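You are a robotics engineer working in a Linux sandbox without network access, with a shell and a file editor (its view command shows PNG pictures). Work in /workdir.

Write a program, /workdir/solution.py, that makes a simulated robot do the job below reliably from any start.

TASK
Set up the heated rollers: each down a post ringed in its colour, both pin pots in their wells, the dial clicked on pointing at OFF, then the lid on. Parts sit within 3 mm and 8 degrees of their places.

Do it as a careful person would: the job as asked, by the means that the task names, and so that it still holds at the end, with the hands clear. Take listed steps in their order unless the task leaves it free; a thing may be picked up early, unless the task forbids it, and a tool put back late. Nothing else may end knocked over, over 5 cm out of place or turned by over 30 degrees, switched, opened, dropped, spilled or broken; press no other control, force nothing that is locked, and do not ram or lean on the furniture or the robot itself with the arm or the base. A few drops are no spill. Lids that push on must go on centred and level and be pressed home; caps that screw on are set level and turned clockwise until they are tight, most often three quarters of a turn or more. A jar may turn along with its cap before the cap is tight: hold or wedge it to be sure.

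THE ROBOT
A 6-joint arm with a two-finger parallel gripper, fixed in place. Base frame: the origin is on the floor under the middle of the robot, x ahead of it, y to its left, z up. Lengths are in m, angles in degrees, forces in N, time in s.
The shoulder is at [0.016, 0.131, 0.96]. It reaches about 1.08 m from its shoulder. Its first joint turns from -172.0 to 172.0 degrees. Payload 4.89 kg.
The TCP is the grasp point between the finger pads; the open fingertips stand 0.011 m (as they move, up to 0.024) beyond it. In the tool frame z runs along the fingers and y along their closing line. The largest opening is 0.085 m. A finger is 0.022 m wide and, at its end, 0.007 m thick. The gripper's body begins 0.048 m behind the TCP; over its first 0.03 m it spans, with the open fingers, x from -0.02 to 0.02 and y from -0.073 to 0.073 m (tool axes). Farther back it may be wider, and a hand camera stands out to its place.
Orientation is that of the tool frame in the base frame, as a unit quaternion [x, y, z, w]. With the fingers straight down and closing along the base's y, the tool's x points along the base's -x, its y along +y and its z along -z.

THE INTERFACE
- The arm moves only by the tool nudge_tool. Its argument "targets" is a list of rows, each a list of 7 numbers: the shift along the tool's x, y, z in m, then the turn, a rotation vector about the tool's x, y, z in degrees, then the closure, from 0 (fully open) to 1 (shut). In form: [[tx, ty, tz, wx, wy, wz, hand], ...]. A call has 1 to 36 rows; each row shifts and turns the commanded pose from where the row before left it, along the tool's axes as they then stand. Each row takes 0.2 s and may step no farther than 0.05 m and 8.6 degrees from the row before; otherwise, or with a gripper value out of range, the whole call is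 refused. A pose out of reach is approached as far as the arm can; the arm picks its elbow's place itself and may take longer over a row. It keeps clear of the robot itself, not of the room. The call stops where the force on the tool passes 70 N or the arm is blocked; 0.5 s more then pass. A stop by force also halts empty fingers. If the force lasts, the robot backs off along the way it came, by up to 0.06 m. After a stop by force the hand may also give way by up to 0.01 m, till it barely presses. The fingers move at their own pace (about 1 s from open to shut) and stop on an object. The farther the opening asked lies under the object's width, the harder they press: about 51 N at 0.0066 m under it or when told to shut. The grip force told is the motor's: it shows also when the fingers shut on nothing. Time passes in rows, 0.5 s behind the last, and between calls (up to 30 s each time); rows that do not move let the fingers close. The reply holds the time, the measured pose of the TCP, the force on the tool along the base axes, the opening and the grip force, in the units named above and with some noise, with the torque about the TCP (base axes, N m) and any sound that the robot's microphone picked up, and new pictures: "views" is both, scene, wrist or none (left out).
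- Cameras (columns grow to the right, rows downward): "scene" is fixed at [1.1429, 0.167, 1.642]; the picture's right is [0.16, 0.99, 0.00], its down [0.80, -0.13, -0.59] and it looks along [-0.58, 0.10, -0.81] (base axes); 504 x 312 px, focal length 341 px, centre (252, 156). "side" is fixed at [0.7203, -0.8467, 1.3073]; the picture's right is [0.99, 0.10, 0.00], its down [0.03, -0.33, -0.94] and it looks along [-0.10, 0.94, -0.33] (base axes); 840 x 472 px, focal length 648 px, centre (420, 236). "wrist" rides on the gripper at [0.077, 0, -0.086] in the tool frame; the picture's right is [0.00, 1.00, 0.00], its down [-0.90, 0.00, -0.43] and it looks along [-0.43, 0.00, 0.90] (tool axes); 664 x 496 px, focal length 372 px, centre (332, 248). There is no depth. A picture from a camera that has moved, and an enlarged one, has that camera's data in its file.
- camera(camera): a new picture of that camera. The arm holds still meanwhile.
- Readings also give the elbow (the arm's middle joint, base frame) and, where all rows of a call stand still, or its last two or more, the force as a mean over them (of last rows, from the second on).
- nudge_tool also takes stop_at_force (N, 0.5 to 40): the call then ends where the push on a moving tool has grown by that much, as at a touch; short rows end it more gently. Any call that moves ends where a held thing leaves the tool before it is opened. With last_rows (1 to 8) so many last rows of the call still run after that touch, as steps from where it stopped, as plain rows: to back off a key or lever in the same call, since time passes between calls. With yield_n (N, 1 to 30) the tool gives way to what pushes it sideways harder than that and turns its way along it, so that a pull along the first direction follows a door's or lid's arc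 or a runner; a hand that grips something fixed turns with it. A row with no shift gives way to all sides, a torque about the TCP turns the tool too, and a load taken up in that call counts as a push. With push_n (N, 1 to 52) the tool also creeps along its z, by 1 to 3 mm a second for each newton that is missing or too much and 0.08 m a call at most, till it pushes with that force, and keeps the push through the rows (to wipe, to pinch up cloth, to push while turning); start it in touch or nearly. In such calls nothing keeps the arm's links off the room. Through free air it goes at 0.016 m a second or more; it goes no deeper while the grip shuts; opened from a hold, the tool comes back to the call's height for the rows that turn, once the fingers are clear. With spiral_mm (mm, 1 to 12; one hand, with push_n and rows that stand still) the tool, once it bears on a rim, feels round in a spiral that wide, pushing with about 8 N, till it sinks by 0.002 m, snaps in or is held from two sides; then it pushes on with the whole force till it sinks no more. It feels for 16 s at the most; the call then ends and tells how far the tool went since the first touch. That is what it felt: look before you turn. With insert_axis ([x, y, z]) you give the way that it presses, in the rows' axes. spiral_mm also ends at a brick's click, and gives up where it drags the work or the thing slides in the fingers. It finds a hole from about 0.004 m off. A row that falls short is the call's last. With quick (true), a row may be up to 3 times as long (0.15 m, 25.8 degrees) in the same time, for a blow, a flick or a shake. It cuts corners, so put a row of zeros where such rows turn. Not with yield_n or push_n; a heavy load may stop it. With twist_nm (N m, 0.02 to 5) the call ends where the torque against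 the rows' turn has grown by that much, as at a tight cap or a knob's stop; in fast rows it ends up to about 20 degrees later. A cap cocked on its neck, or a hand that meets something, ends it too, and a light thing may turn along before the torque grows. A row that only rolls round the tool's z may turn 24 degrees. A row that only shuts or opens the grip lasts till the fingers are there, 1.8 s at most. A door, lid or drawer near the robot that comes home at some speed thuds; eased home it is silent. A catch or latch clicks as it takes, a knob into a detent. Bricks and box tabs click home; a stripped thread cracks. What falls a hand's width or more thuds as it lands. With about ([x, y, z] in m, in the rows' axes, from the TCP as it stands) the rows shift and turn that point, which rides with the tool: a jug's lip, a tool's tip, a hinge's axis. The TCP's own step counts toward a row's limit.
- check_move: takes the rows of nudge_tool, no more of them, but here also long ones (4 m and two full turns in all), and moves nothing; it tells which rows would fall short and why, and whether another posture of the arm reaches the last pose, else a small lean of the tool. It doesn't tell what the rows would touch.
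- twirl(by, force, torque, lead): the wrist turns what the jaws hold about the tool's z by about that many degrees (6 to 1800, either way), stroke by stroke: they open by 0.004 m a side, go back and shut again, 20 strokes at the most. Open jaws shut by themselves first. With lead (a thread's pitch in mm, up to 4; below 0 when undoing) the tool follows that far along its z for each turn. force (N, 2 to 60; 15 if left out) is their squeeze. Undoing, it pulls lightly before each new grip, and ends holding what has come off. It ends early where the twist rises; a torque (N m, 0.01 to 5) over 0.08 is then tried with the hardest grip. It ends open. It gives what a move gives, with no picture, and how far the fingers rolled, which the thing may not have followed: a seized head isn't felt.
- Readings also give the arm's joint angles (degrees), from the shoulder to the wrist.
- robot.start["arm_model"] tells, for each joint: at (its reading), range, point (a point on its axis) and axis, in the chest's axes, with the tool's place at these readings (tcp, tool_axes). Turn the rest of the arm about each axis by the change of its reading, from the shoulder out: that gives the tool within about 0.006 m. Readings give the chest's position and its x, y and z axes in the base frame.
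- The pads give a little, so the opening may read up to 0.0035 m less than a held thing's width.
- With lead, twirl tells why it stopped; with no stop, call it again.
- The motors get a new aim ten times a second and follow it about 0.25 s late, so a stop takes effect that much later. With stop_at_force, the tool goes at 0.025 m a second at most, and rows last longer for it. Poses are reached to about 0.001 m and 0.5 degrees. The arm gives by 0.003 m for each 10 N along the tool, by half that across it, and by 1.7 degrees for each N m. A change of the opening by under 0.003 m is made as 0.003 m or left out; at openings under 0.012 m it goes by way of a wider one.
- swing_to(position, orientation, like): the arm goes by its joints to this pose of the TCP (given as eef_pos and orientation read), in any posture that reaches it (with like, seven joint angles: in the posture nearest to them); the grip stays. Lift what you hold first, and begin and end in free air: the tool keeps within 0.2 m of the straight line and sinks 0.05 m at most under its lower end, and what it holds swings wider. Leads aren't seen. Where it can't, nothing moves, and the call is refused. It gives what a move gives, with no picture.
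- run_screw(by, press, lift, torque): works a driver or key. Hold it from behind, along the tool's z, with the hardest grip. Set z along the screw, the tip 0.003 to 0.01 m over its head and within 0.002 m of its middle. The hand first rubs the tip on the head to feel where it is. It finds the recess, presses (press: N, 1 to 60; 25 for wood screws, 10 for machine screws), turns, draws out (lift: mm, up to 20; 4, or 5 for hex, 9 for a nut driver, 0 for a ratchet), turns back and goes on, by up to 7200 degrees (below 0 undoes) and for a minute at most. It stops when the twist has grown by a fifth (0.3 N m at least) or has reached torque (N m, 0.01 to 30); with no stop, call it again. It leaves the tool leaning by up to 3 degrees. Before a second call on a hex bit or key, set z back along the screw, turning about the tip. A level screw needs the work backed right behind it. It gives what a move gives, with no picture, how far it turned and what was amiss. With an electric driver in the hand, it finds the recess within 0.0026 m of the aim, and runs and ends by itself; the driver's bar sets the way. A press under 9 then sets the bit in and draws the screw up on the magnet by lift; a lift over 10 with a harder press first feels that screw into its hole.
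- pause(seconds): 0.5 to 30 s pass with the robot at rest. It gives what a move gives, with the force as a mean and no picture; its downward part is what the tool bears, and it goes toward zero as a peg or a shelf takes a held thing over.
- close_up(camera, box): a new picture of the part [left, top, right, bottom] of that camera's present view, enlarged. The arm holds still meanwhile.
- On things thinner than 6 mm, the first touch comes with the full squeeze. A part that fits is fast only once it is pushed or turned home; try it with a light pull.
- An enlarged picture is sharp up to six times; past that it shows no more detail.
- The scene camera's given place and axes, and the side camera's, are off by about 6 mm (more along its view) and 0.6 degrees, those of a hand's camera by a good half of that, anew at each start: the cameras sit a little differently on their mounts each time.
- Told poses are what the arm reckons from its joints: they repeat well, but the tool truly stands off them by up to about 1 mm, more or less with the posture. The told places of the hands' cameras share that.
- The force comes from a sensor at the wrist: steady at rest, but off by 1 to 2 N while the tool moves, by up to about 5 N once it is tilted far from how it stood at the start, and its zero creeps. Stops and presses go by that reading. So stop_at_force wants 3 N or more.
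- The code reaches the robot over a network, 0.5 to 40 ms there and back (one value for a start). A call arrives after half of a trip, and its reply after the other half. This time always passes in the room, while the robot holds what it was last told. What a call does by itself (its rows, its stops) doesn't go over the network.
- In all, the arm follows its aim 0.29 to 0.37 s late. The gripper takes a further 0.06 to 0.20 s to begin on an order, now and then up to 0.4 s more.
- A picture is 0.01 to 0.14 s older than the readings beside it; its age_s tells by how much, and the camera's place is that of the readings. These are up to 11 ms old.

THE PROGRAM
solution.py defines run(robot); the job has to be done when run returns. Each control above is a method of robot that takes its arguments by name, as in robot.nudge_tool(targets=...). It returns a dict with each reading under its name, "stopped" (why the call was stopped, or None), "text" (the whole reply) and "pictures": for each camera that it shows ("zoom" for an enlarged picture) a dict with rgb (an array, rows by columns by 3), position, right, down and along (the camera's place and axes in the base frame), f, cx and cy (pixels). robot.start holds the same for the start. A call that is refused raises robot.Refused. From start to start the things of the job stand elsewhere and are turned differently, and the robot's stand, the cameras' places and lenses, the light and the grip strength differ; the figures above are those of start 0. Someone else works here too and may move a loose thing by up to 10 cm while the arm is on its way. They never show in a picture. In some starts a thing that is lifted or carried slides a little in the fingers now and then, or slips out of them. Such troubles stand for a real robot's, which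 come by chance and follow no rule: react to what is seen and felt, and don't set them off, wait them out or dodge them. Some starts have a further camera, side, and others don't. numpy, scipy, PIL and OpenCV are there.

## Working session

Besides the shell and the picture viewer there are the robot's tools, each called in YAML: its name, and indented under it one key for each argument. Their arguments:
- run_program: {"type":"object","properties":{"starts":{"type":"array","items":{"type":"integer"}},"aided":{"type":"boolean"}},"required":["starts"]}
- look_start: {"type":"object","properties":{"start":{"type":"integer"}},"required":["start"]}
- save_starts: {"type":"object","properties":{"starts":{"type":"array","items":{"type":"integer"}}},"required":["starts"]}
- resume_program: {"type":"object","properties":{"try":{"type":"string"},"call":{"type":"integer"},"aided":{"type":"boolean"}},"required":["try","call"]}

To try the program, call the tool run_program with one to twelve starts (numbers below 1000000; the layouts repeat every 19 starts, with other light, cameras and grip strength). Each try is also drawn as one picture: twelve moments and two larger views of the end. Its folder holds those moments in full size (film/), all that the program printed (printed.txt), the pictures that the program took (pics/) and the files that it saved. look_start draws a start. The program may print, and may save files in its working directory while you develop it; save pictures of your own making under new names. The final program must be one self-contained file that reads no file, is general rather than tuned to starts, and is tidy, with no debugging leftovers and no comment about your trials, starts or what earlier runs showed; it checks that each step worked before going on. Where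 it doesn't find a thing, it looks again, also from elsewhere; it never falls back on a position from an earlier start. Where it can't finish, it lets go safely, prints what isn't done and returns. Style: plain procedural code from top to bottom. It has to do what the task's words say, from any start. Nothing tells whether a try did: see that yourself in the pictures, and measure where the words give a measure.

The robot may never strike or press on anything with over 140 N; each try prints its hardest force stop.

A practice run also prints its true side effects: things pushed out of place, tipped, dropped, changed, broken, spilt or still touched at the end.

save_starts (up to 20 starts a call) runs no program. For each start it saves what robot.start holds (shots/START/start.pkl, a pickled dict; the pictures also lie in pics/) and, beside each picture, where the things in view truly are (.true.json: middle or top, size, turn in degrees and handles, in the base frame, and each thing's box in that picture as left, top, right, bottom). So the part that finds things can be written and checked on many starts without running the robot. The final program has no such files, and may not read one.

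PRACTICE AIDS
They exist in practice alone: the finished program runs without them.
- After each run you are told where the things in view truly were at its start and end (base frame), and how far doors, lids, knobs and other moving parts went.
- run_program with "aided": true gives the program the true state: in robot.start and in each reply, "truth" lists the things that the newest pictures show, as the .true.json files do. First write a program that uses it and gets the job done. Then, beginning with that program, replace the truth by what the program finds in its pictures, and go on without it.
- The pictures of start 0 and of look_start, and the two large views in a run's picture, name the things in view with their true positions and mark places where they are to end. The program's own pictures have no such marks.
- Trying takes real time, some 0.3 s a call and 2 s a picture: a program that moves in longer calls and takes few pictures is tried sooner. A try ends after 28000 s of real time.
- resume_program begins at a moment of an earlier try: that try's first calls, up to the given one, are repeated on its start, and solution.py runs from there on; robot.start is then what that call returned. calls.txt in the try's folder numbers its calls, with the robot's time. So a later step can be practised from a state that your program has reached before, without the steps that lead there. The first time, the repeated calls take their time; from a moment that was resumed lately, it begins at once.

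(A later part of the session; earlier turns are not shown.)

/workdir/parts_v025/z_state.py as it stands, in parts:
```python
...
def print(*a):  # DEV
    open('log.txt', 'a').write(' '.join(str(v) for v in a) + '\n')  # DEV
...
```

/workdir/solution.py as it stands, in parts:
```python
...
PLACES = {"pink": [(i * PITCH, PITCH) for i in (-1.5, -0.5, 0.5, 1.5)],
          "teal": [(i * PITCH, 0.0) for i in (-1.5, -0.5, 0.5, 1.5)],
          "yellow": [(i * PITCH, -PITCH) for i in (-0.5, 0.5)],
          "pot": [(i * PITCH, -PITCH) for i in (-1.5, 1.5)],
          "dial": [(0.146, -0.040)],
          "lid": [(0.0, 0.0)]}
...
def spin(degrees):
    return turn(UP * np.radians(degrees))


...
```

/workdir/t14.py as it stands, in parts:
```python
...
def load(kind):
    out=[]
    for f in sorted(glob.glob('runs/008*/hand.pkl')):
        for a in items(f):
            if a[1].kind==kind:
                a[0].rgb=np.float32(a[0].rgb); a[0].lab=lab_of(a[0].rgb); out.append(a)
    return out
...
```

run_program:
  starts: [50,51,52,53,54,55,56,57,58,59,60,61]

```text
start 50: the program ran to its end; ended at 716 s after 466 calls; force stops 0; side effects: none; picture: runs/027_start50/film.png
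truly, at the start (base frame, m): large roller middle [0.766, 0.261, 0.799], turned -46.0 degrees; large roller middle [0.85, 0.243, 0.799], turned 100.0 degrees; large roller middle [0.973, 0.269, 0.799], turned -93.0 degrees; large roller middle [0.5, 0.588, 0.799], turned -35.0 degrees; medium roller middle [0.568, 0.67, 0.799], turned 5.0 degrees; medium roller middle [0.451, 0.638, 0.799], turned 0.0 degrees; medium roller middle [0.896, 0.431, 0.776], turned -49.0 degrees; medium roller middle [0.915, 0.331, 0.799], turned -91.0 degrees; small roller middle [0.401, 0.588, 0.799], turned 10.0 degrees; small roller middle [0.903, 0.156, 0.799], turned 92.0 degrees; pin pot middle [0.451, 0.539, 0.79], turned -45.0 degrees; pin pot middle [0.809, 0.118, 0.79], turned 143.0 degrees; roller lid middle [0.329, 0.758, 0.817], turned -28.0 degrees; heat dial middle [0.765, 0.167, 0.776], turned -96.0 degrees; roller case middle [0.645, 0.447, 0.811], turned -45.0 degrees; craft board middle [0.612, 0.47, 0.764], turned -45.0 degrees
truly, at the end (base frame, m): large roller middle [0.642, 0.524, 0.84], turned -45.0 degrees; large roller middle [0.679, 0.488, 0.84], turned 135.0 degrees; large roller middle [0.716, 0.45, 0.84], turned -45.0 degrees; large roller middle [0.606, 0.56, 0.84], turned -45.0 degrees; medium roller middle [0.606, 0.486, 0.84], turned -45.0 degrees; medium roller middle [0.569, 0.523, 0.84], turned -46.0 degrees; medium roller middle [0.679, 0.413, 0.84], turned -45.0 degrees; medium roller middle [0.642, 0.45, 0.84], turned -45.0 degrees; small roller middle [0.569, 0.45, 0.84], turned -45.0 degrees; small roller middle [0.606, 0.414, 0.84], turned 135.0 degrees; pin pot middle [0.532, 0.486, 0.831], turned -59.0 degrees; pin pot middle [0.643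, 0.377, 0.831], turned 144.0 degrees; roller lid middle [0.624, 0.47, 0.851], turned -45.0 degrees; heat dial middle [0.699, 0.337, 0.811], turned -46.0 degrees; roller case middle [0.645, 0.447, 0.811], turned -45.0 degrees; craft board middle [0.612, 0.47, 0.764], turned -45.0 degrees
truly, parts that move: face brush head turns from 0 (shut) to 360 (open) degrees: 0 at the start, 0 to 0 on the way, 0 at the end; palette lid turns from 0 (shut) to 115 (open) degrees: -0 at the start, -0 to -0 on the way, -0 at the end; right bench drawer slides from 0 (shut) to 280 (open) mm: 0 at the start, 0 to 0 on the way, 0 at the end; face brush button slides from 0 (shut) to 2 (open) mm: -0 at the start, -0 to -0 on the way, -0 at the end
The heated rollers are set up.

start 51: the program ran to its end; ended at 786 s after 488 calls; force stops 0; side effects: none; picture: runs/027_start51/film.png
truly, at the start (base frame, m): large roller middle [0.682, 0.265, 0.799], turned -20.0 degrees; large roller middle [0.732, 0.215, 0.799], turned -85.0 degrees; large roller middle [0.83, 0.215, 0.799], turned 25.0 degrees; large roller middle [0.394, 0.553, 0.799], turned -35.0 degrees; medium roller middle [0.407, 0.63, 0.799], turned 89.0 degrees; medium roller middle [0.345, 0.602, 0.799], turned 0.0 degrees; medium roller middle [0.746, 0.349, 0.799], turned 110.0 degrees; medium roller middle [0.788, 0.281, 0.799], turned -90.0 degrees; small roller middle [0.285, 0.541, 0.799], turned -48.0 degrees; small roller middle [0.781, 0.166, 0.799], turned -75.0 degrees; pin pot middle [0.345, 0.503, 0.79], turned -45.0 degrees; pin pot middle [0.739, 0.098, 0.79], turned 101.0 degrees; roller lid middle [0.243, 0.698, 0.817], turned 45.0 degrees; heat dial middle [0.682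, 0.166, 0.776], turned -95.0 degrees; nail polish cap middle [0.317, 0.828, 0.799], turned -43.0 degrees; nail polish cap middle [0.286, 0.862, 0.799], turned -57.0 degrees
truly, at the end (base frame, m): large roller middle [0.537, 0.488, 0.84], turned -47.0 degrees; large roller middle [0.573, 0.452, 0.84], turned -45.0 degrees; large roller middle [0.61, 0.415, 0.84], turned -45.0 degrees; large roller middle [0.5, 0.525, 0.84], turned -45.0 degrees; medium roller middle [0.464, 0.488, 0.84], turned 135.0 degrees; medium roller middle [0.573, 0.378, 0.84], turned -45.0 degrees; medium roller middle [0.5, 0.451, 0.84], turned 135.0 degrees; medium roller middle [0.537, 0.415, 0.84], turned -45.0 degrees; small roller middle [0.463, 0.415, 0.84], turned -45.0 degrees; small roller middle [0.5, 0.379, 0.84], turned -45.0 degrees; pin pot middle [0.426, 0.452, 0.831], turned -75.0 degrees; pin pot middle [0.536, 0.341, 0.831], turned 101.0 degrees; roller lid middle [0.519, 0.433, 0.851], turned -45.0 degrees; heat dial middle [0.593, 0.302, 0.811], turned -45.0 degrees; roller case middle [0.539, 0.412, 0.811], turned -45.0 degrees; craft board middle [0.506, 0.435, 0.764], turned -45.0 degrees
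truly, parts that move: face brush head turns from 0 (shut) to 360 (open) degrees: 0 at the start, 0 to 0 on the way, 0 at the end; mask pump slides from 0 (shut) to 11 (open) mm: -0 at the start, -0 to -0 on the way, -0 at the end; palette lid turns from 0 (shut) to 115 (open) degrees: -0 at the start, -0 to -0 on the way, -0 at the end; right bench drawer slides from 0 (shut) to 280 (open) mm: 0 at the start, 0 to 0 on the way, 0 at the end; face brush button slides from 0 (shut) to 2 (open) mm: -0 at the start, -0 to -0 on the way, -0 at the end
The heated rollers are set up.

start 52: the program ran to its end; ended at 913 s after 582 calls; force stops 0; side effects: none; picture: runs/027_start52/film.png
truly, at the start (base frame, m): large roller middle [0.823, 0.265, 0.799], turned -20.0 degrees; large roller middle [0.873, 0.215, 0.799], turned -85.0 degrees; large roller middle [1.06, 0.263, 0.778], turned -48.0 degrees; large roller middle [0.536, 0.553, 0.799], turned -35.0 degrees; medium roller middle [0.585, 0.602, 0.799], turned -110.0 degrees; medium roller middle [0.499, 0.591, 0.799], turned 48.0 degrees; medium roller middle [0.869, 0.296, 0.799], turned 59.0 degrees; medium roller middle [0.944, 0.196, 0.799], turned 116.0 degrees; small roller middle [0.412, 0.557, 0.799], turned -112.0 degrees; small roller middle [0.941, 0.131, 0.799], turned -69.0 degrees; pin pot middle [0.486, 0.503, 0.79], turned -45.0 degrees; pin pot middle [0.883, 0.1, 0.79], turned -59.0 degrees; roller lid middle [0.384, 0.698, 0.817], turned 45.0 degrees; heat dial middle [0.788, 0.176, 0.776], turned 173.0 degrees
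truly, at the end (base frame, m): large roller middle [0.679, 0.489, 0.84], turned -45.0 degrees; large roller middle [0.715, 0.452, 0.84], turned -45.0 degrees; large roller middle [0.752, 0.416, 0.84], turned 134.0 degrees; large roller middle [0.641, 0.525, 0.84], turned -45.0 degrees; medium roller middle [0.641, 0.453, 0.84], turned -45.0 degrees; medium roller middle [0.605, 0.49, 0.84], turned -45.0 degrees; medium roller middle [0.678, 0.415, 0.84], turned 136.0 degrees; medium roller middle [0.715, 0.379, 0.84], turned 135.0 degrees; small roller middle [0.605, 0.415, 0.84], turned -45.0 degrees; small roller middle [0.642, 0.379, 0.84], turned -45.0 degrees; pin pot middle [0.567, 0.452, 0.831], turned -75.0 degrees; pin pot middle [0.678, 0.342, 0.831], turned -58.0 degrees; roller lid middle [0.659, 0.434, 0.851], turned -45.0 degrees; heat dial middle [0.735, 0.302, 0.811], turned -46.0 degrees; roller case middle [0.681, 0.413, 0.811], turned -45.0 degrees; craft board middle [0.647, 0.436, 0.764], turned -45.0 degrees
truly, parts that move: face brush head turns from 0 (shut) to 360 (open) degrees: 0 at the start, 0 to 0 on the way, 0 at the end; left bench drawer slides from 0 (shut) to 280 (open) mm: 0 at the start, 0 to 0 on the way, 0 at the end; palette lid turns from 0 (shut) to 115 (open) degrees: -0 at the start, -0 to -0 on the way, -0 at the end; right bench drawer slides from 0 (shut) to 280 (open) mm: 0 at the start, 0 to 0 on the way, 0 at the end
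The heated rollers are set up.

start 53: the program ran to its end; ended at 585 s after 387 calls; force stops 0; side effects: none; picture: runs/027_start53/film.png
truly, at the start (base frame, m): large roller middle [0.682, 0.265, 0.799], turned -20.0 degrees; large roller middle [0.731, 0.215, 0.799], turned -85.0 degrees; large roller middle [0.83, 0.215, 0.799], turned 25.0 degrees; large roller middle [0.433, 0.583, 0.799], turned -132.0 degrees; medium roller middle [0.505, 0.64, 0.785], turned -32.0 degrees; medium roller middle [0.381, 0.657, 0.799], turned -98.0 degrees; medium roller middle [0.761, 0.326, 0.799], turned 31.0 degrees; medium roller middle [0.805, 0.296, 0.799], turned -96.0 degrees; small roller middle [0.295, 0.553, 0.799], turned 10.0 degrees; small roller middle [0.801, 0.173, 0.799], turned -115.0 degrees; pin pot middle [0.329, 0.512, 0.79], turned 109.0 degrees; pin pot middle [0.737, 0.091, 0.79], turned 125.0 degrees; roller lid middle [0.243, 0.698, 0.817], turned 45.0 degrees; heat dial middle [0.643, 0.154, 0.776], turned 106.0 degrees; nail polish cap middle [0.317, 0.828, 0.799], turned -43.0 degrees; tool pot middle [0.378, 0.817, 0.81], turned -45.0 degrees
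truly, at the end (base frame, m): large roller middle [0.5, 0.526, 0.84], turned -46.0 degrees; large roller middle [0.574, 0.452, 0.84], turned -45.0 degrees; large roller middle [0.61, 0.416, 0.84], turned -46.0 degrees; large roller middle [0.536, 0.489, 0.84], turned 135.0 degrees; medium roller middle [0.573, 0.378, 0.84], turned -45.0 degrees; medium roller middle [0.464, 0.488, 0.84], turned -45.0 degrees; medium roller middle [0.5, 0.452, 0.84], turned 135.0 degrees; medium roller middle [0.537, 0.415, 0.84], turned -45.0 degrees; small roller middle [0.463, 0.415, 0.84], turned -45.0 degrees; small roller middle [0.501, 0.378, 0.84], turned -45.0 degrees; pin pot middle [0.426, 0.452, 0.831], turned 64.0 degrees; pin pot middle [0.537, 0.342, 0.831], turned 125.0 degrees; roller lid middle [0.518, 0.435, 0.851], turned -45.0 degrees; heat dial middle [0.593, 0.302, 0.811], turned -45.0 degrees; roller case middle [0.539, 0.412, 0.811], turned -45.0 degrees; craft board middle [0.506, 0.435, 0.764], turned -45.0 degrees
truly, parts that move: face brush head turns from 0 (shut) to 360 (open) degrees: 0 at the start, 0 to 0 on the way, 0 at the end; mask pump slides from 0 (shut) to 11 (open) mm: -0 at the start, -0 to -0 on the way, -0 at the end; palette lid turns from 0 (shut) to 115 (open) degrees: -0 at the start, -0 to -0 on the way, -0 at the end; right bench drawer slides from 0 (shut) to 280 (open) mm: 0 at the start, 0 to 0 on the way, 0 at the end; face brush button slides from 0 (shut) to 2 (open) mm: -0 at the start, -0 to -0 on the way, -0 at the end
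The heated rollers are set up.

start 54: the program ran to its end; ended at 601 s after 416 calls; force stops 0; side effects: none; picture: runs/027_start54/film.png
truly, at the start (base frame, m): large roller middle [0.717, 0.229, 0.799], turned -20.0 degrees; large roller middle [0.75, 0.171, 0.799], turned -124.0 degrees; large roller middle [0.832, 0.141, 0.799], turned 62.0 degrees; large roller middle [0.43, 0.517, 0.799], turned -35.0 degrees; medium roller middle [0.457, 0.571, 0.799], turned 40.0 degrees; medium roller middle [0.367, 0.589, 0.799], turned -62.0 degrees; medium roller middle [0.767, 0.279, 0.799], turned -60.0 degrees; medium roller middle [0.823, 0.249, 0.799], turned -126.0 degrees; small roller middle [0.307, 0.513, 0.799], turned -85.0 degrees; small roller middle [0.804, 0.077, 0.799], turned 10.0 degrees; pin pot middle [0.38, 0.468, 0.79], turned -45.0 degrees; pin pot middle [0.759, 0.031, 0.79], turned 110.0 degrees; roller lid middle [0.278, 0.663, 0.817], turned 45.0 degrees; heat dial middle [0.684, 0.108, 0.776], turned 138.0 degrees; roller case middle [0.575, 0.377, 0.811], turned -45.0 degrees; craft board middle [0.541, 0.4, 0.764], turned -45.0 degrees
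truly, at the end (base frame, m): large roller middle [0.572, 0.453, 0.84], turned -46.0 degrees; large roller middle [0.609, 0.417, 0.84], turned -45.0 degrees; large roller middle [0.645, 0.38, 0.84], turned -45.0 degrees; large roller middle [0.534, 0.49, 0.84], turned -45.0 degrees; medium roller middle [0.535, 0.417, 0.84], turned -45.0 degrees; medium roller middle [0.498, 0.453, 0.84], turned -45.0 degrees; medium roller middle [0.572, 0.379, 0.84], turned -45.0 degrees; medium roller middle [0.609, 0.343, 0.84], turned -45.0 degrees; small roller middle [0.499, 0.38, 0.84], turned -45.0 degrees; small roller middle [0.534, 0.343, 0.84], turned -45.0 degrees; pin pot middle [0.461, 0.416, 0.831], turned -78.0 degrees; pin pot middle [0.572, 0.306, 0.831], turned 110.0 degrees; roller lid middle [0.553, 0.399, 0.851], turned -45.0 degrees; heat dial middle [0.628, 0.266, 0.811], turned -45.0 degrees; roller case middle [0.575, 0.377, 0.811], turned -45.0 degrees; craft board middle [0.541, 0.4, 0.764], turned -45.0 degrees
truly, parts that move: face brush head turns from 0 (shut) to 360 (open) degrees: 0 at the start, 0 to 0 on the way, 0 at the end; palette lid turns from 0 (shut) to 115 (open) degrees: -0 at the start, -0 to -0 on the way, -0 at the end; left bench drawer slides from 0 (shut) to 280 (open) mm: 0 at the start, 0 to 0 on the way, 0 at the end; right bench drawer slides from 0 (shut) to 280 (open) mm: 0 at the start, 0 to 0 on the way, 0 at the end
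The heated rollers are set up.

start 55: the program ran to its end; ended at 570 s after 390 calls; force stops 0; side effects: none; picture: runs/027_start55/film.png
truly, at the start (base frame, m): large roller middle [0.67, 0.077, 0.799], turned 4.0 degrees; large roller middle [0.734, 0.051, 0.799], turned 47.0 degrees; large roller middle [0.856, 0.073, 0.799], turned 171.0 degrees; large roller middle [0.37, 0.378, 0.799], turned -27.0 degrees; medium roller middle [0.463, 0.536, 0.788], turned -12.0 degrees; medium roller middle [0.308, 0.434, 0.799], turned -169.0 degrees; medium roller middle [0.77, 0.19, 0.799], turned -101.0 degrees; medium roller middle [0.759, 0.12, 0.799], turned -120.0 degrees; small roller middle [0.234, 0.422, 0.799], turned 43.0 degrees; small roller middle [0.786, -0.018, 0.799], turned 78.0 degrees; pin pot middle [0.308, 0.351, 0.79], turned -128.0 degrees; pin pot middle [0.733, -0.06, 0.79], turned 16.0 degrees; roller lid middle [0.234, 0.576, 0.817], turned 136.0 degrees; heat dial middle [0.653, 0.002, 0.776], turned 126.0 degrees; roller case middle [0.539, 0.271, 0.811], turned -45.0 degrees; craft board middle [0.506, 0.294, 0.764], turned -45.0 degrees
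truly, at the end (base frame, m): large roller middle [0.536, 0.347, 0.84], turned -45.0 degrees; large roller middle [0.573, 0.309, 0.84], turned 135.0 degrees; large roller middle [0.61, 0.273, 0.84], turned 135.0 degrees; large roller middle [0.5, 0.384, 0.84], turned -45.0 degrees; medium roller middle [0.573, 0.236, 0.84], turned -45.0 degrees; medium roller middle [0.463, 0.347, 0.84], turned 135.0 degrees; medium roller middle [0.537, 0.273, 0.84], turned -45.0 degrees; medium roller middle [0.5, 0.31, 0.84], turned -45.0 degrees; small roller middle [0.463, 0.273, 0.84], turned -45.0 degrees; small roller middle [0.5, 0.236, 0.84], turned 135.0 degrees; pin pot middle [0.427, 0.311, 0.831], turned -158.0 degrees; pin pot middle [0.536, 0.2, 0.831], turned 31.0 degrees; roller lid middle [0.518, 0.293, 0.851], turned 135.0 degrees; heat dial middle [0.593, 0.16, 0.811], turned -45.0 degrees; roller case middle [0.539, 0.271, 0.811], turned -45.0 degrees; craft board middle [0.506, 0.294, 0.764], turned -45.0 degrees
truly, parts that move: face brush head turns from 0 (shut) to 360 (open) degrees: 0 at the start, 0 to 0 on the way, 0 at the end; mask pump slides from 0 (shut) to 11 (open) mm: -0 at the start, -0 to -0 on the way, -0 at the end; left bench drawer slides from 0 (shut) to 280 (open) mm: 0 at the start, 0 to 0 on the way, 0 at the end; palette lid turns from 0 (shut) to 115 (open) degrees: -0 at the start, -0 to -0 on the way, -0 at the end; right bench drawer slides from 0 (shut) to 280 (open) mm: 0 at the start, 0 to 0 on the way, 0 at the end; face brush button slides from 0 (shut) to 2 (open) mm: -0 at the start, -0 to -0 on the way, -0 at the end
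The heated rollers are set up.

start 56: the program ran to its end; ended at 586 s after 386 calls; force stops 0; side effects: none; picture: runs/027_start56/film.png
truly, at the start (base frame, m): large roller middle [0.593, 0.168, 0.799], turned -48.0 degrees; large roller middle [0.675, 0.176, 0.799], turned 0.0 degrees; large roller middle [0.804, 0.145, 0.799], turned -105.0 degrees; large roller middle [0.324, 0.482, 0.799], turned -35.0 degrees; medium roller middle [0.371, 0.556, 0.799], turned -9.0 degrees; medium roller middle [0.242, 0.516, 0.799], turned 26.0 degrees; medium roller middle [0.66, 0.273, 0.799], turned -154.0 degrees; medium roller middle [0.766, 0.266, 0.78], turned -53.0 degrees; small roller middle [0.206, 0.457, 0.799], turned -85.0 degrees; small roller middle [0.675, 0.06, 0.799], turned 155.0 degrees; pin pot middle [0.267, 0.398, 0.79], turned -32.0 degrees; pin pot middle [0.652, 0.006, 0.79], turned 68.0 degrees; roller lid middle [0.172, 0.628, 0.817], turned 45.0 degrees; heat dial middle [0.586, 0.067, 0.776], turned 166.0 degrees; roller case middle [0.468, 0.341, 0.811], turned -45.0 degrees; mask spatula middle [0.791, 0.255, 0.763], turned -45.0 degrees
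truly, at the end (base frame, m): large roller middle [0.466, 0.418, 0.84], turned -46.0 degrees; large roller middle [0.502, 0.381, 0.84], turned -46.0 degrees; large roller middle [0.539, 0.345, 0.84], turned -45.0 degrees; large roller middle [0.429, 0.454, 0.84], turned -45.0 degrees; medium roller middle [0.429, 0.38, 0.84], turned -45.0 degrees; medium roller middle [0.391, 0.418, 0.84], turned -45.0 degrees; medium roller middle [0.465, 0.344, 0.84], turned 135.0 degrees; medium roller middle [0.502, 0.308, 0.84], turned -45.0 degrees; small roller middle [0.392, 0.344, 0.84], turned -45.0 degrees; small roller middle [0.428, 0.307, 0.84], turned 135.0 degrees; pin pot middle [0.355, 0.38, 0.831], turned -62.0 degrees; pin pot middle [0.465, 0.27, 0.831], turned 68.0 degrees; roller lid middle [0.446, 0.362, 0.851], turned -45.0 degrees; heat dial middle [0.522, 0.231, 0.811], turned -47.0 degrees; roller case middle [0.469, 0.341, 0.811], turned -45.0 degrees; craft board middle [0.435, 0.364, 0.764], turned -45.0 degrees
truly, parts that move: face brush head turns from 0 (shut) to 360 (open) degrees: 0 at the start, 0 to 0 on the way, 0 at the end; mask pump slides from 0 (shut) to 11 (open) mm: -0 at the start, -0 to -0 on the way, -0 at the end; palette lid turns from 0 (shut) to 115 (open) degrees: -0 at the start, -0 to -0 on the way, -0 at the end; right bench drawer slides from 0 (shut) to 280 (open) mm: 0 at the start, 0 to 0 on the way, 0 at the end; face brush button slides from 0 (shut) to 2 (open) mm: -0 at the start, -0 to -0 on the way, -0 at the end
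The heated rollers are set up.

start 57: the program ran to its end; ended at 570 s after 384 calls; force stops 0; side effects: none; picture: runs/027_start57/film.png
truly, at the start (base frame, m): large roller middle [0.762, 0.228, 0.799], turned 72.0 degrees; large roller middle [0.802, 0.145, 0.799], turned -85.0 degrees; large roller middle [0.902, 0.166, 0.799], turned -168.0 degrees; large roller middle [0.476, 0.482, 0.799], turned -67.0 degrees; medium roller middle [0.522, 0.557, 0.799], turned 58.0 degrees; medium roller middle [0.432, 0.565, 0.799], turned -111.0 degrees; medium roller middle [0.849, 0.354, 0.776], turned 133.0 degrees; medium roller middle [0.852, 0.194, 0.799], turned 40.0 degrees; small roller middle [0.348, 0.46, 0.799], turned -90.0 degrees; small roller middle [0.874, 0.062, 0.799], turned 105.0 degrees; pin pot middle [0.415, 0.432, 0.79], turned -45.0 degrees; pin pot middle [0.805, 0.065, 0.79], turned -137.0 degrees; roller lid middle [0.313, 0.628, 0.817], turned 45.0 degrees; heat dial middle [0.72, 0.077, 0.776], turned 6.0 degrees; roller case middle [0.61, 0.341, 0.811], turned -45.0 degrees; craft board middle [0.576, 0.364, 0.764], turned -45.0 degrees
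truly, at the end (base frame, m): large roller middle [0.608, 0.418, 0.84], turned 135.0 degrees; large roller middle [0.645, 0.381, 0.84], turned -45.0 degrees; large roller middle [0.681, 0.345, 0.84], turned 136.0 degrees; large roller middle [0.571, 0.454, 0.84], turned -45.0 degrees; medium roller middle [0.571, 0.381, 0.84], turned 135.0 degrees; medium roller middle [0.534, 0.418, 0.84], turned -45.0 degrees; medium roller middle [0.644, 0.308, 0.84], turned -45.0 degrees; medium roller middle [0.607, 0.344, 0.84], turned 135.0 degrees; small roller middle [0.534, 0.344, 0.84], turned -45.0 degrees; small roller middle [0.571, 0.307, 0.84], turned 135.0 degrees; pin pot middle [0.497, 0.381, 0.831], turned -76.0 degrees; pin pot middle [0.607, 0.271, 0.831], turned -136.0 degrees; roller lid middle [0.589, 0.363, 0.851], turned -45.0 degrees; heat dial middle [0.664, 0.231, 0.811], turned -45.0 degrees; roller case middle [0.61, 0.341, 0.811], turned -45.0 degrees; craft board middle [0.576, 0.364, 0.764], turned -45.0 degrees
truly, parts that move: face brush head turns from 0 (shut) to 360 (open) degrees: 0 at the start, 0 to 0 on the way, 0 at the end; palette lid turns from 0 (shut) to 115 (open) degrees: -0 at the start, -0 to -0 on the way, -0 at the end; right bench drawer slides from 0 (shut) to 280 (open) mm: 0 at the start, 0 to 0 on the way, 0 at the end; face brush button slides from 0 (shut) to 2 (open) mm: -0 at the start, -0 to -0 on the way, -0 at the end
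The heated rollers are set up.

start 58: the program ran to its end; ended at 535 s after 356 calls; force stops 0; side effects: none; picture: runs/027_start58/film.png
truly, at the start (base frame, m): large roller middle [0.693, 0.342, 0.799], turned 57.0 degrees; large roller middle [0.786, 0.349, 0.799], turned -80.0 degrees; large roller middle [0.896, 0.285, 0.799], turned 141.0 degrees; large roller middle [0.429, 0.659, 0.799], turned -35.0 degrees; medium roller middle [0.492, 0.748, 0.799], turned 171.0 degrees; medium roller middle [0.421, 0.784, 0.799], turned -78.0 degrees; medium roller middle [0.805, 0.427, 0.799], turned -60.0 degrees; medium roller middle [0.86, 0.38, 0.799], turned -12.0 degrees; small roller middle [0.305, 0.671, 0.799], turned -53.0 degrees; small roller middle [0.828, 0.298, 0.799], turned 46.0 degrees; pin pot middle [0.351, 0.598, 0.79], turned 53.0 degrees; pin pot middle [0.808, 0.205, 0.79], turned -89.0 degrees; roller lid middle [0.278, 0.804, 0.817], turned 45.0 degrees; heat dial middle [0.696, 0.241, 0.776], turned -118.0 degrees
truly, at the end (base frame, m): large roller middle [0.536, 0.632, 0.84], turned 135.0 degrees; large roller middle [0.608, 0.557, 0.84], turned -45.0 degrees; large roller middle [0.646, 0.521, 0.84], turned 135.0 degrees; large roller middle [0.572, 0.594, 0.84], turned -45.0 degrees; medium roller middle [0.573, 0.521, 0.84], turned 135.0 degrees; medium roller middle [0.536, 0.558, 0.84], turned -45.0 degrees; medium roller middle [0.498, 0.595, 0.84], turned -45.0 degrees; medium roller middle [0.609, 0.485, 0.84], turned -45.0 degrees; small roller middle [0.499, 0.521, 0.84], turned -45.0 degrees; small roller middle [0.536, 0.484, 0.84], turned 135.0 degrees; pin pot middle [0.461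, 0.558, 0.831], turned 82.0 degrees; pin pot middle [0.571, 0.447, 0.831], turned -89.0 degrees; roller lid middle [0.553, 0.54, 0.851], turned -45.0 degrees; heat dial middle [0.628, 0.408, 0.811], turned -45.0 degrees; roller case middle [0.575, 0.518, 0.811], turned -45.0 degrees; craft board middle [0.541, 0.541, 0.764], turned -45.0 degrees
truly, parts that move: face brush head turns from 0 (shut) to 360 (open) degrees: 0 at the start, 0 to 0 on the way, 0 at the end; left bench drawer slides from 0 (shut) to 280 (open) mm: 0 at the start, 0 to 0 on the way, 0 at the end; palette lid turns from 0 (shut) to 115 (open) degrees: -0 at the start, -0 to -0 on the way, -0 at the end; right bench drawer slides from 0 (shut) to 280 (open) mm: 0 at the start, 0 to 0 on the way, 0 at the end
The heated rollers are set up.

start 59: the program ran to its end; ended at 857 s after 553 calls; force stops 0; side effects: none; picture: runs/027_start59/film.png
truly, at the start (base frame, m): large roller middle [0.565, 0.214, 0.799], turned -80.0 degrees; large roller middle [0.625, 0.18, 0.799], turned -85.0 degrees; large roller middle [0.801, 0.238, 0.778], turned 131.0 degrees; large roller middle [0.3, 0.554, 0.799], turned 106.0 degrees; medium roller middle [0.34, 0.592, 0.799], turned 135.0 degrees; medium roller middle [0.271, 0.609, 0.799], turned 137.0 degrees; medium roller middle [0.625, 0.279, 0.799], turned -60.0 degrees; medium roller middle [0.675, 0.23, 0.799], turned 40.0 degrees; small roller middle [0.181, 0.471, 0.799], turned -10.0 degrees; small roller middle [0.721, 0.147, 0.799], turned -27.0 degrees; pin pot middle [0.221, 0.439, 0.79], turned -117.0 degrees; pin pot middle [0.592, 0.063, 0.79], turned -62.0 degrees; roller lid middle [0.119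, 0.681, 0.817], turned 130.0 degrees; heat dial middle [0.576, 0.131, 0.776], turned -95.0 degrees; roller case middle [0.433, 0.377, 0.811], turned -45.0 degrees; craft board middle [0.399, 0.4, 0.764], turned -45.0 degrees
truly, at the end (base frame, m): large roller middle [0.394, 0.491, 0.84], turned -45.0 degrees; large roller middle [0.43, 0.453, 0.84], turned -45.0 degrees; large roller middle [0.504, 0.38, 0.84], turned -46.0 degrees; large roller middle [0.466, 0.416, 0.84], turned 135.0 degrees; medium roller middle [0.467, 0.343, 0.84], turned 135.0 degrees; medium roller middle [0.394, 0.416, 0.84], turned 136.0 degrees; medium roller middle [0.357, 0.454, 0.84], turned -45.0 degrees; medium roller middle [0.43, 0.379, 0.84], turned 135.0 degrees; small roller middle [0.357, 0.38, 0.84], turned -45.0 degrees; small roller middle [0.394, 0.343, 0.84], turned 135.0 degrees; pin pot middle [0.32, 0.416, 0.831], turned -117.0 degrees; pin pot middle [0.43, 0.306, 0.831], turned -61.0 degrees; roller lid middle [0.413, 0.398, 0.851], turned 135.0 degrees; heat dial middle [0.487, 0.266, 0.811], turned -44.0 degrees; roller case middle [0.433, 0.377, 0.811], turned -45.0 degrees; craft board middle [0.4, 0.4, 0.764], turned -45.0 degrees
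truly, parts that move: face brush head turns from 0 (shut) to 360 (open) degrees: 0 at the start, 0 to 0 on the way, 0 at the end; palette lid turns from 0 (shut) to 115 (open) degrees: -0 at the start, -0 to -0 on the way, -0 at the end; right bench drawer slides from 0 (shut) to 280 (open) mm: 0 at the start, 0 to 0 on the way, 0 at the end; mask pump slides from 0 (shut) to 11 (open) mm: -0 at the start, -0 to -0 on the way, -0 at the end
The heated rollers are set up.

start 60: the program ran to its end; ended at 692 s after 456 calls; force stops 0; side effects: none; picture: runs/027_start60/film.png
truly, at the start (base frame, m): large roller middle [0.699, 0.275, 0.799], turned 151.0 degrees; large roller middle [0.767, 0.251, 0.799], turned -85.0 degrees; large roller middle [0.907, 0.232, 0.799], turned -91.0 degrees; large roller middle [0.43, 0.588, 0.799], turned -35.0 degrees; medium roller middle [0.492, 0.673, 0.799], turned -53.0 degrees; medium roller middle [0.354, 0.603, 0.799], turned -42.0 degrees; medium roller middle [0.841, 0.38, 0.778], turned 155.0 degrees; medium roller middle [0.824, 0.282, 0.799], turned -127.0 degrees; small roller middle [0.298, 0.595, 0.799], turned 28.0 degrees; small roller middle [0.827, 0.17, 0.799], turned -18.0 degrees; pin pot middle [0.346, 0.528, 0.79], turned -39.0 degrees; pin pot middle [0.771, 0.091, 0.79], turned 161.0 degrees; roller lid middle [0.243, 0.78, 0.817], turned 136.0 degrees; heat dial middle [0.719, 0.182, 0.776], turned 179.0 degrees
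truly, at the end (base frame, m): large roller middle [0.573, 0.524, 0.84], turned 135.0 degrees; large roller middle [0.609, 0.487, 0.84], turned -45.0 degrees; large roller middle [0.647, 0.451, 0.84], turned -45.0 degrees; large roller middle [0.536, 0.561, 0.84], turned -45.0 degrees; medium roller middle [0.537, 0.487, 0.84], turned -45.0 degrees; medium roller middle [0.499, 0.524, 0.84], turned -44.0 degrees; medium roller middle [0.61, 0.414, 0.84], turned -44.0 degrees; medium roller middle [0.573, 0.45, 0.84], turned -45.0 degrees; small roller middle [0.498, 0.451, 0.84], turned -45.0 degrees; small roller middle [0.536, 0.414, 0.84], turned -44.0 degrees; pin pot middle [0.573, 0.377, 0.831], turned -82.0 degrees; pin pot middle [0.463, 0.487, 0.831], turned 161.0 degrees; roller lid middle [0.555, 0.469, 0.851], turned 135.0 degrees; heat dial middle [0.629, 0.338, 0.811], turned -46.0 degrees; roller case middle [0.575, 0.448, 0.811], turned -45.0 degrees; craft board middle [0.542, 0.471, 0.764], turned -45.0 degrees
truly, parts that move: face brush head turns from 0 (shut) to 360 (open) degrees: 0 at the start, 0 to 0 on the way, 0 at the end; left bench drawer slides from 0 (shut) to 280 (open) mm: 0 at the start, 0 to 0 on the way, 0 at the end; palette lid turns from 0 (shut) to 115 (open) degrees: -0 at the start, -0 to -0 on the way, -0 at the end; right bench drawer slides from 0 (shut) to 280 (open) mm: 0 at the start, 0 to 0 on the way, 0 at the end
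The heated rollers are set up.

start 61: the program ran to its end; ended at 554 s after 383 calls; force stops 0; side effects: none; picture: runs/027_start61/film.png
truly, at the start (base frame, m): large roller middle [0.647, 0.229, 0.799], turned -20.0 degrees; large roller middle [0.677, 0.167, 0.799], turned 143.0 degrees; large roller middle [0.795, 0.18, 0.799], turned 25.0 degrees; large roller middle [0.359, 0.491, 0.799], turned -45.0 degrees; medium roller middle [0.401, 0.613, 0.799], turned 68.0 degrees; medium roller middle [0.309, 0.567, 0.799], turned 0.0 degrees; medium roller middle [0.696, 0.279, 0.799], turned -60.0 degrees; medium roller middle [0.793, 0.304, 0.779], turned -62.0 degrees; small roller middle [0.235, 0.497, 0.799], turned -50.0 degrees; small roller middle [0.746, 0.13, 0.799], turned -75.0 degrees; pin pot middle [0.309, 0.468, 0.79], turned -45.0 degrees; pin pot middle [0.718, 0.055, 0.79], turned -127.0 degrees; roller lid middle [0.208, 0.663, 0.817], turned 45.0 degrees; heat dial middle [0.616, 0.138, 0.776], turned 0.0 degrees
truly, at the end (base frame, m): large roller middle [0.501, 0.453, 0.84], turned -45.0 degrees; large roller middle [0.538, 0.416, 0.84], turned 134.0 degrees; large roller middle [0.575, 0.38, 0.84], turned -45.0 degrees; large roller middle [0.464, 0.489, 0.84], turned -45.0 degrees; medium roller middle [0.501, 0.38, 0.84], turned 135.0 degrees; medium roller middle [0.428, 0.453, 0.84], turned -45.0 degrees; medium roller middle [0.465, 0.417, 0.84], turned -45.0 degrees; medium roller middle [0.538, 0.343, 0.84], turned 135.0 degrees; small roller middle [0.428, 0.379, 0.84], turned -45.0 degrees; small roller middle [0.465, 0.343, 0.84], turned -45.0 degrees; pin pot middle [0.391, 0.416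, 0.831], turned -90.0 degrees; pin pot middle [0.502, 0.306, 0.831], turned -126.0 degrees; roller lid middle [0.483, 0.398, 0.851], turned -45.0 degrees; heat dial middle [0.558, 0.266, 0.811], turned -45.0 degrees; roller case middle [0.504, 0.377, 0.811], turned -45.0 degrees; craft board middle [0.47, 0.4, 0.764], turned -45.0 degrees
truly, parts that move: face brush head turns from 0 (shut) to 360 (open) degrees: 0 at the start, 0 to 0 on the way, 0 at the end; palette lid turns from 0 (shut) to 115 (open) degrees: -0 at the start, -0 to -0 on the way, -0 at the end; left bench drawer slides from 0 (shut) to 280 (open) mm: 0 at the start, 0 to 0 on the way, 0 at the end; right bench drawer slides from 0 (shut) to 280 (open) mm: 0 at the start, 0 to 0 on the way, 0 at the end; face brush button slides from 0 (shut) to 2 (open) mm: -0 at the start, -0 to -0 on the way, -0 at the end
The heated rollers are set up.
```

```bash
cd /workdir; md5sum solution.py final_v026.py runs/027_start50/solution.py; ls runs/027_start52 runs/027_start52/film | tr '\n' ' '; echo; cat runs/027_start52/printed.txt; ls runs/027_start52/pics | tail -4; cat runs/027_start52/pics/$(ls runs/027_start52/pics | grep json | tail -1) | cut -c1-500; ls runs/027_start52/film/*.json 2>/dev/null | head -3
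```

```text
4f88e5eadf3dae6eaf5853074f4d483a  solution.py
4f88e5eadf3dae6eaf5853074f4d483a  final_v026.py
4f88e5eadf3dae6eaf5853074f4d483a  runs/027_start50/solution.py
runs/027_start52: calls.txt film film.png pics printed.txt solution.py  runs/027_start52/film: 00_0s.png 01_47s.png 02_83s.png 03_123s.png 04_180s.png 05_250s.png 06_344s.png 07_441s.png 08_570s.png 09_667s.png 10_781s.png 11_913s.png 
The heated rollers are set up.
623_wrist.json
623_wrist.png
632_zoom.json
632_zoom.png
{"position": [0.6043, 0.4878, 1.0393], "right": [0.7018, 0.7123, 0.0077], "down": [0.64, -0.6351, 0.4325], "along": [0.313, -0.2986, -0.9017], "f": 371.5, "cx": 332.0, "cy": 248.0, "age_s": 0.016}
```

View /workdir/runs/027_start52/film.png

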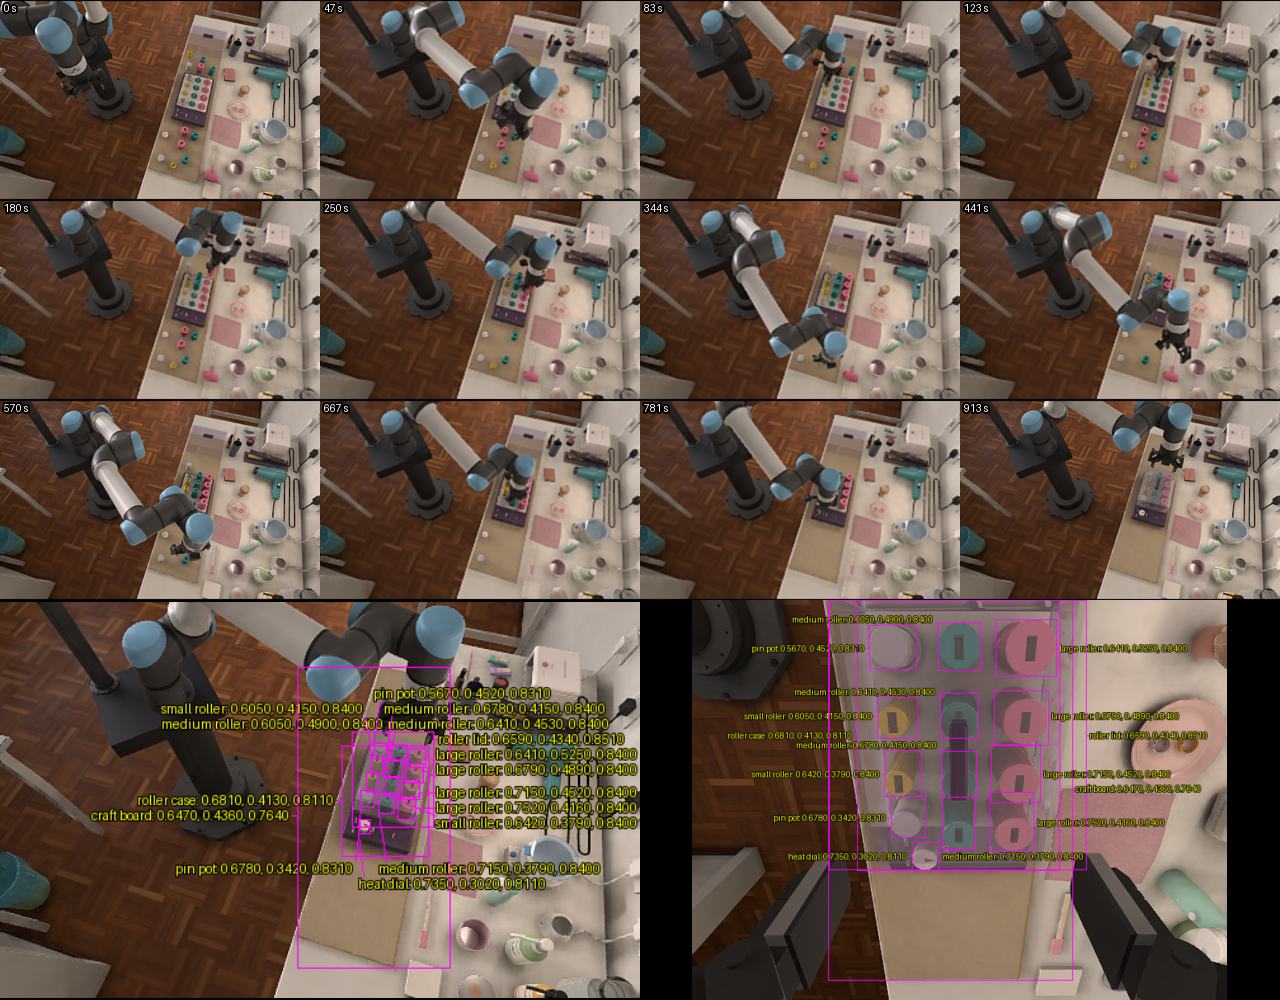

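```bash
cd /workdir && cat > t33.py <<'EOF'
import glob,json,os,numpy as np
from solution import spin,PLACES
case={50:(.645,.447),51:(.539,.412),52:(.681,.413),53:(.539,.412),54:(.575,.377),55:(.539,.271),56:(.469,.341),57:(.61,.341),58:(.575,.518),59:(.433,.377),60:(.575,.448),61:(.504,.377)}
# true end positions as told by the run: large x4, medium x4, small x2, pots x2, lid, dial
end={50:"642 524 679 488 716 450 606 560 606 486 569 523 679 413 642 450 569 450 606 414 532 486 643 377 624 470 699 337",
51:"537 488 573 452 610 415 500 525 464 488 573 378 500 451 537 415 463 415 500 379 426 452 536 341 519 433 593 302",
52:"679 489 715 452 752 416 641 525 641 453 605 490 678 415 715 379 605 415 642 379 567 452 678 342 659 434 735 302",
53:"500 526 574 452 610 416 536 489 573 378 464 488 500 452 537 415 463 415 501 378 426 452 537 342 518 435 593 302",
54:"572 453 609 417 645 380 534 490 535 417 498 453 572 379 609 343 499 380 534 343 461 416 572 306 553 399 628 266",
55:"536 347 573 309 610 273 500 384 573 236 463 347 537 273 500 310 463 273 500 236 427 311 536 200 518 293 593 160",
56:"466 418 502 381 539 345 429 454 429 380 391 418 465 344 502 308 392 344 428 307 355 380 465 270 446 362 522 231",
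57:"608 418 645 381 681 345 571 454 571 381 534 418 644 308 607 344 534 344 571 307 497 381 607 271 589 363 664 231",
58:"536 632 608 557 646 521 572 594 573 521 536 558 498 595 609 485 499 521 536 484 461 558 571 447 553 540 628 408",
59:"394 491 430 453 504 380 466 416 467 343 394 416 357 454 430 379 357 380 394 343 320 416 430 306 413 398 487 266",
60:"573 524 609 487 647 451 536 561 537 487 499 524 610 414 573 450 498 451 536 414 573 377 463 487 555 469 629 338",
61:"501 453 538 416 575 380 464 489 501 380 428 453 465 417 538 343 428 379 465 343 391 416 502 306 483 398 558 266"}
kinds=['pink']*4+['teal']*4+['yellow']*2+['pot']*2+['lid','dial']
R=spin(-45)[:2,:2]
for s in case:
    deck=np.array(case[s])-R@[.03,0]
    P=(np.array(end[s].split(),float).reshape(-1,2)/1000-deck)@R
    e=[min(np.linalg.norm(p-q) for q in PLACES[k])*1000 for k,p in zip(kinds,P)]
    d=f'runs/027_start{s}'
    calls=[l.split() for l in open(d+'/calls.txt') if l[0].isdigit()]
    seq=''.join({'nudge_tool':'n','camera':'C','close_up':'z'}.get(c[3],'?') for c in calls)
    F=sorted(glob.glob(d+'/pics/*.json'),key=lambda f:int(os.path.basename(f).split('_')[0]))
    F=[f for f in F if not os.path.basename(f).startswith('000')]
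    idx=[i for i,c in enumerate(seq) if c!='n']
    J=[json.load(open(f)) for f in F]
    ev=[]
    if len(F)==len(idx):
        for k in range(10,len(F)-1):
            if 'wrist' in F[k] and 'wrist' in F[k+1] and np.linalg.norm(np.subtract(J[k]['position'],J[k+1]['position']))<.003 and J[k]['position'][2]>1.05:
                i=idx[k]; ev.append((calls[i][1],os.path.basename(F[k])[:3],seq[i-16:i+1]))
    print(s,'worst mm',round(max(e),1),kinds[int(np.argmax(e))],len(F),len(idx),ev[:-1])
EOF
python3 t33.py
```

```text
50 worst mm 1.8 lid 158 158 [('493.3', '349', 'nCznnznnnnznnnnnC'), ('654.6', '469', 'nnnznnnnnnnnnnznC')]
51 worst mm 1.4 teal 161 161 [('138.3', '106', 'nCznnznnnnznnnnnC'), ('139.4', '108', 'znnznnnnznnnnnCnC'), ('732.5', '502', 'nnnznnnnnnnnnnznC')]
52 worst mm 1.2 pink 218 218 [('409.4', '299', 'CnCnCnCnCnCnCnnnC'), ('607.1', '428', 'CnCnCnCnCnCnCnnnC'), ('793.4', '557', 'nnnnnznnnnnnnnznC'), ('840.2', '595', 'nCznnCnnnnCnnnnnC'), ('841.6', '597', 'znnCnnnnCnnnnnCnC')]
53 worst mm 1.8 lid 128 128 [('531.2', '396', 'nnnznnnnnnnnnnznC')]
54 worst mm 1.4 pink 142 142 [('307.1', '250', 'nCznnznnnnznnnnnC'), ('549.1', '423', 'nnnnnznnnnnnnnznC')]
55 worst mm 1.6 pink 133 133 [('513.6', '392', 'nnnnnznnnnnnnnznC')]
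56 worst mm 1.8 lid 128 128 [('533.9', '396', 'nnnznnnnnnnnnnznC')]
57 worst mm 1.2 pink 126 126 [('515.5', '390', 'nnnznnnnnnnnnnznC')]
58 worst mm 1.2 pot 117 117 [('480.2', '363', 'nnnznnnnnnnnnnznC')]
59 worst mm 1.2 lid 196 196 [('160.1', '129', 'nCznnznnnnznnnnnC'), ('296.9', '233', 'nCznnznnnnznnnnnC'), ('639.7', '445', 'nznznnznnnznnnnnC'), ('801.9', '568', 'nnnznnnnnnnnnnznC')]
60 worst mm 1.7 teal 157 157 [('549.8', '413', 'CnCnCnCnCnCnCnnnC'), ('636.9', '468', 'nnnznnnnnnnnnnznC')]
61 worst mm 1.2 pink 128 128 []
```

```bash
cd /workdir && cat > t34.py <<'EOF'
import glob,os
from PIL import Image,ImageDraw
for s,t in ((52,409.4),(52,607.1),(60,549.8)):
    calls=[l.split() for l in open(f'runs/027_start{s}/calls.txt') if l[0].isdigit()]
    seq=''.join({'nudge_tool':'n','camera':'C','close_up':'z'}.get(c[3],'?') for c in calls)
    i=[k for k,c in enumerate(calls) if float(c[1])==t][-1]
    print(s,t,seq[i-62:i+1])
ev=[(50,349),(51,106),(52,595),(54,250),(59,129),(59,233),(59,445)]
M=Image.new('RGB',(4*332,4*248))
for n,(s,k) in enumerate(ev):
    F=sorted(glob.glob(f'runs/027_start{s}/pics/*.png'),key=lambda f:int(os.path.basename(f).split('_')[0]))
    i=[j for j,f in enumerate(F) if int(os.path.basename(f).split('_')[0])==k][0]
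    for m,f in enumerate((F[i-1],F[i])):
        im=Image.open(f).convert('RGB').resize((332,248)); ImageDraw.Draw(im).text((4,4),f'{s} {os.path.basename(f)}',fill='yellow')
        M.paste(im,((n%2*2+m)*332,n//2*248))
M.save('slips027.png')
EOF
python3 t34.py
```

```text
52 409.4 nnnnnznCznnznnnnznnCnnznnnnnnnnnCnCCnCnCCnCnCnCnCnCnCnCnCnCnnnC
52 607.1 nnnnnznCznnznnnnznnCnnznnnnnnnnnCnCCnCnCCnCnCnCnCnCnCnCnCnCnnnC
60 549.8 nnznnCznnnnnnznCznnznnnnznnCnnznnnnnnnnnCnCnCnCnCnCnCnCnCnCnnnC
```

View /workdir/slips027.png

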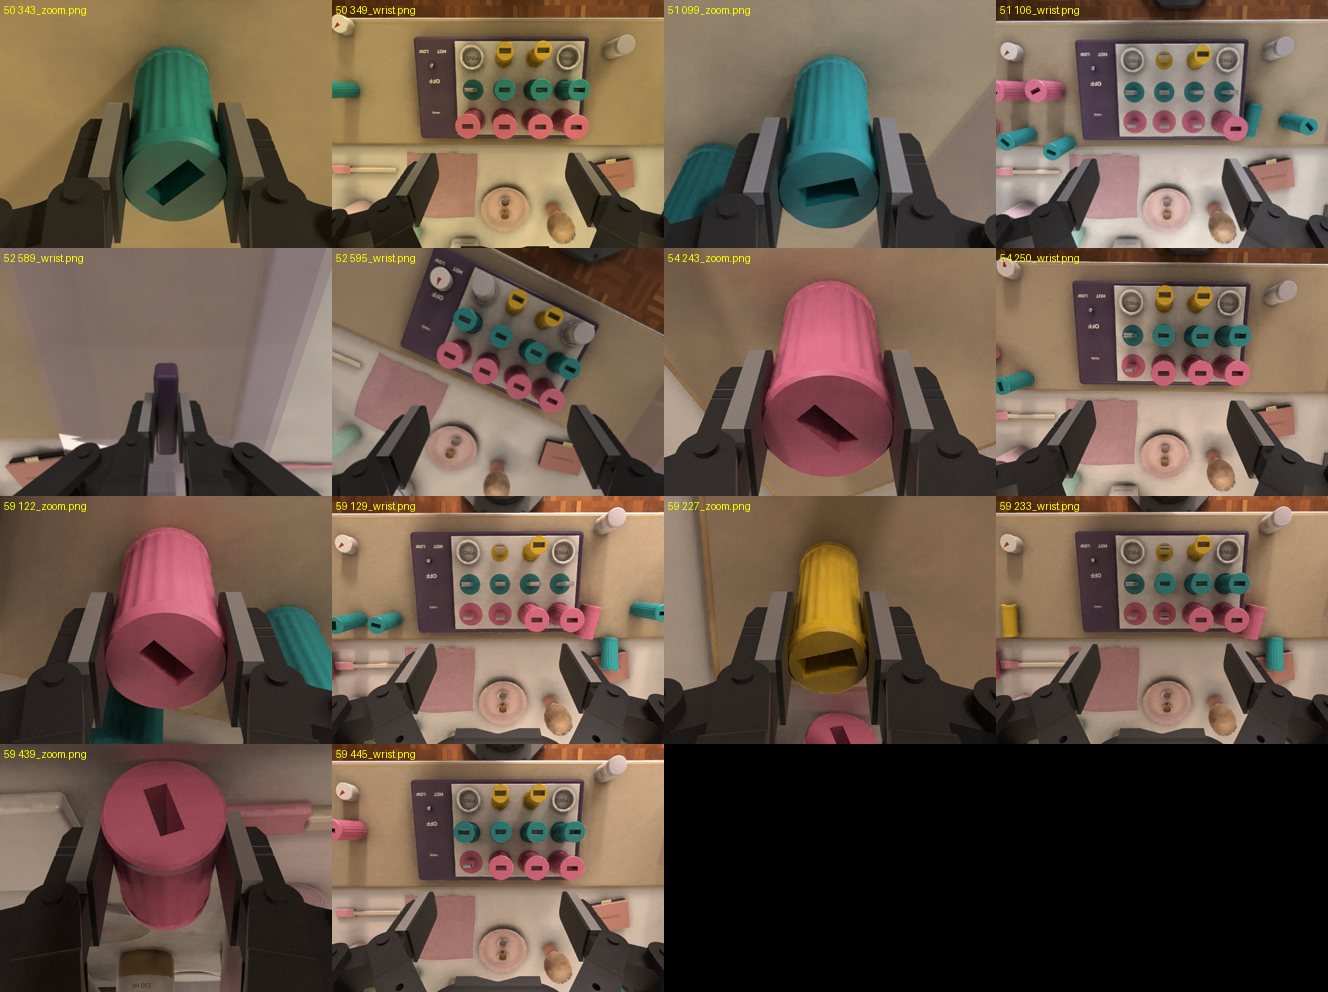

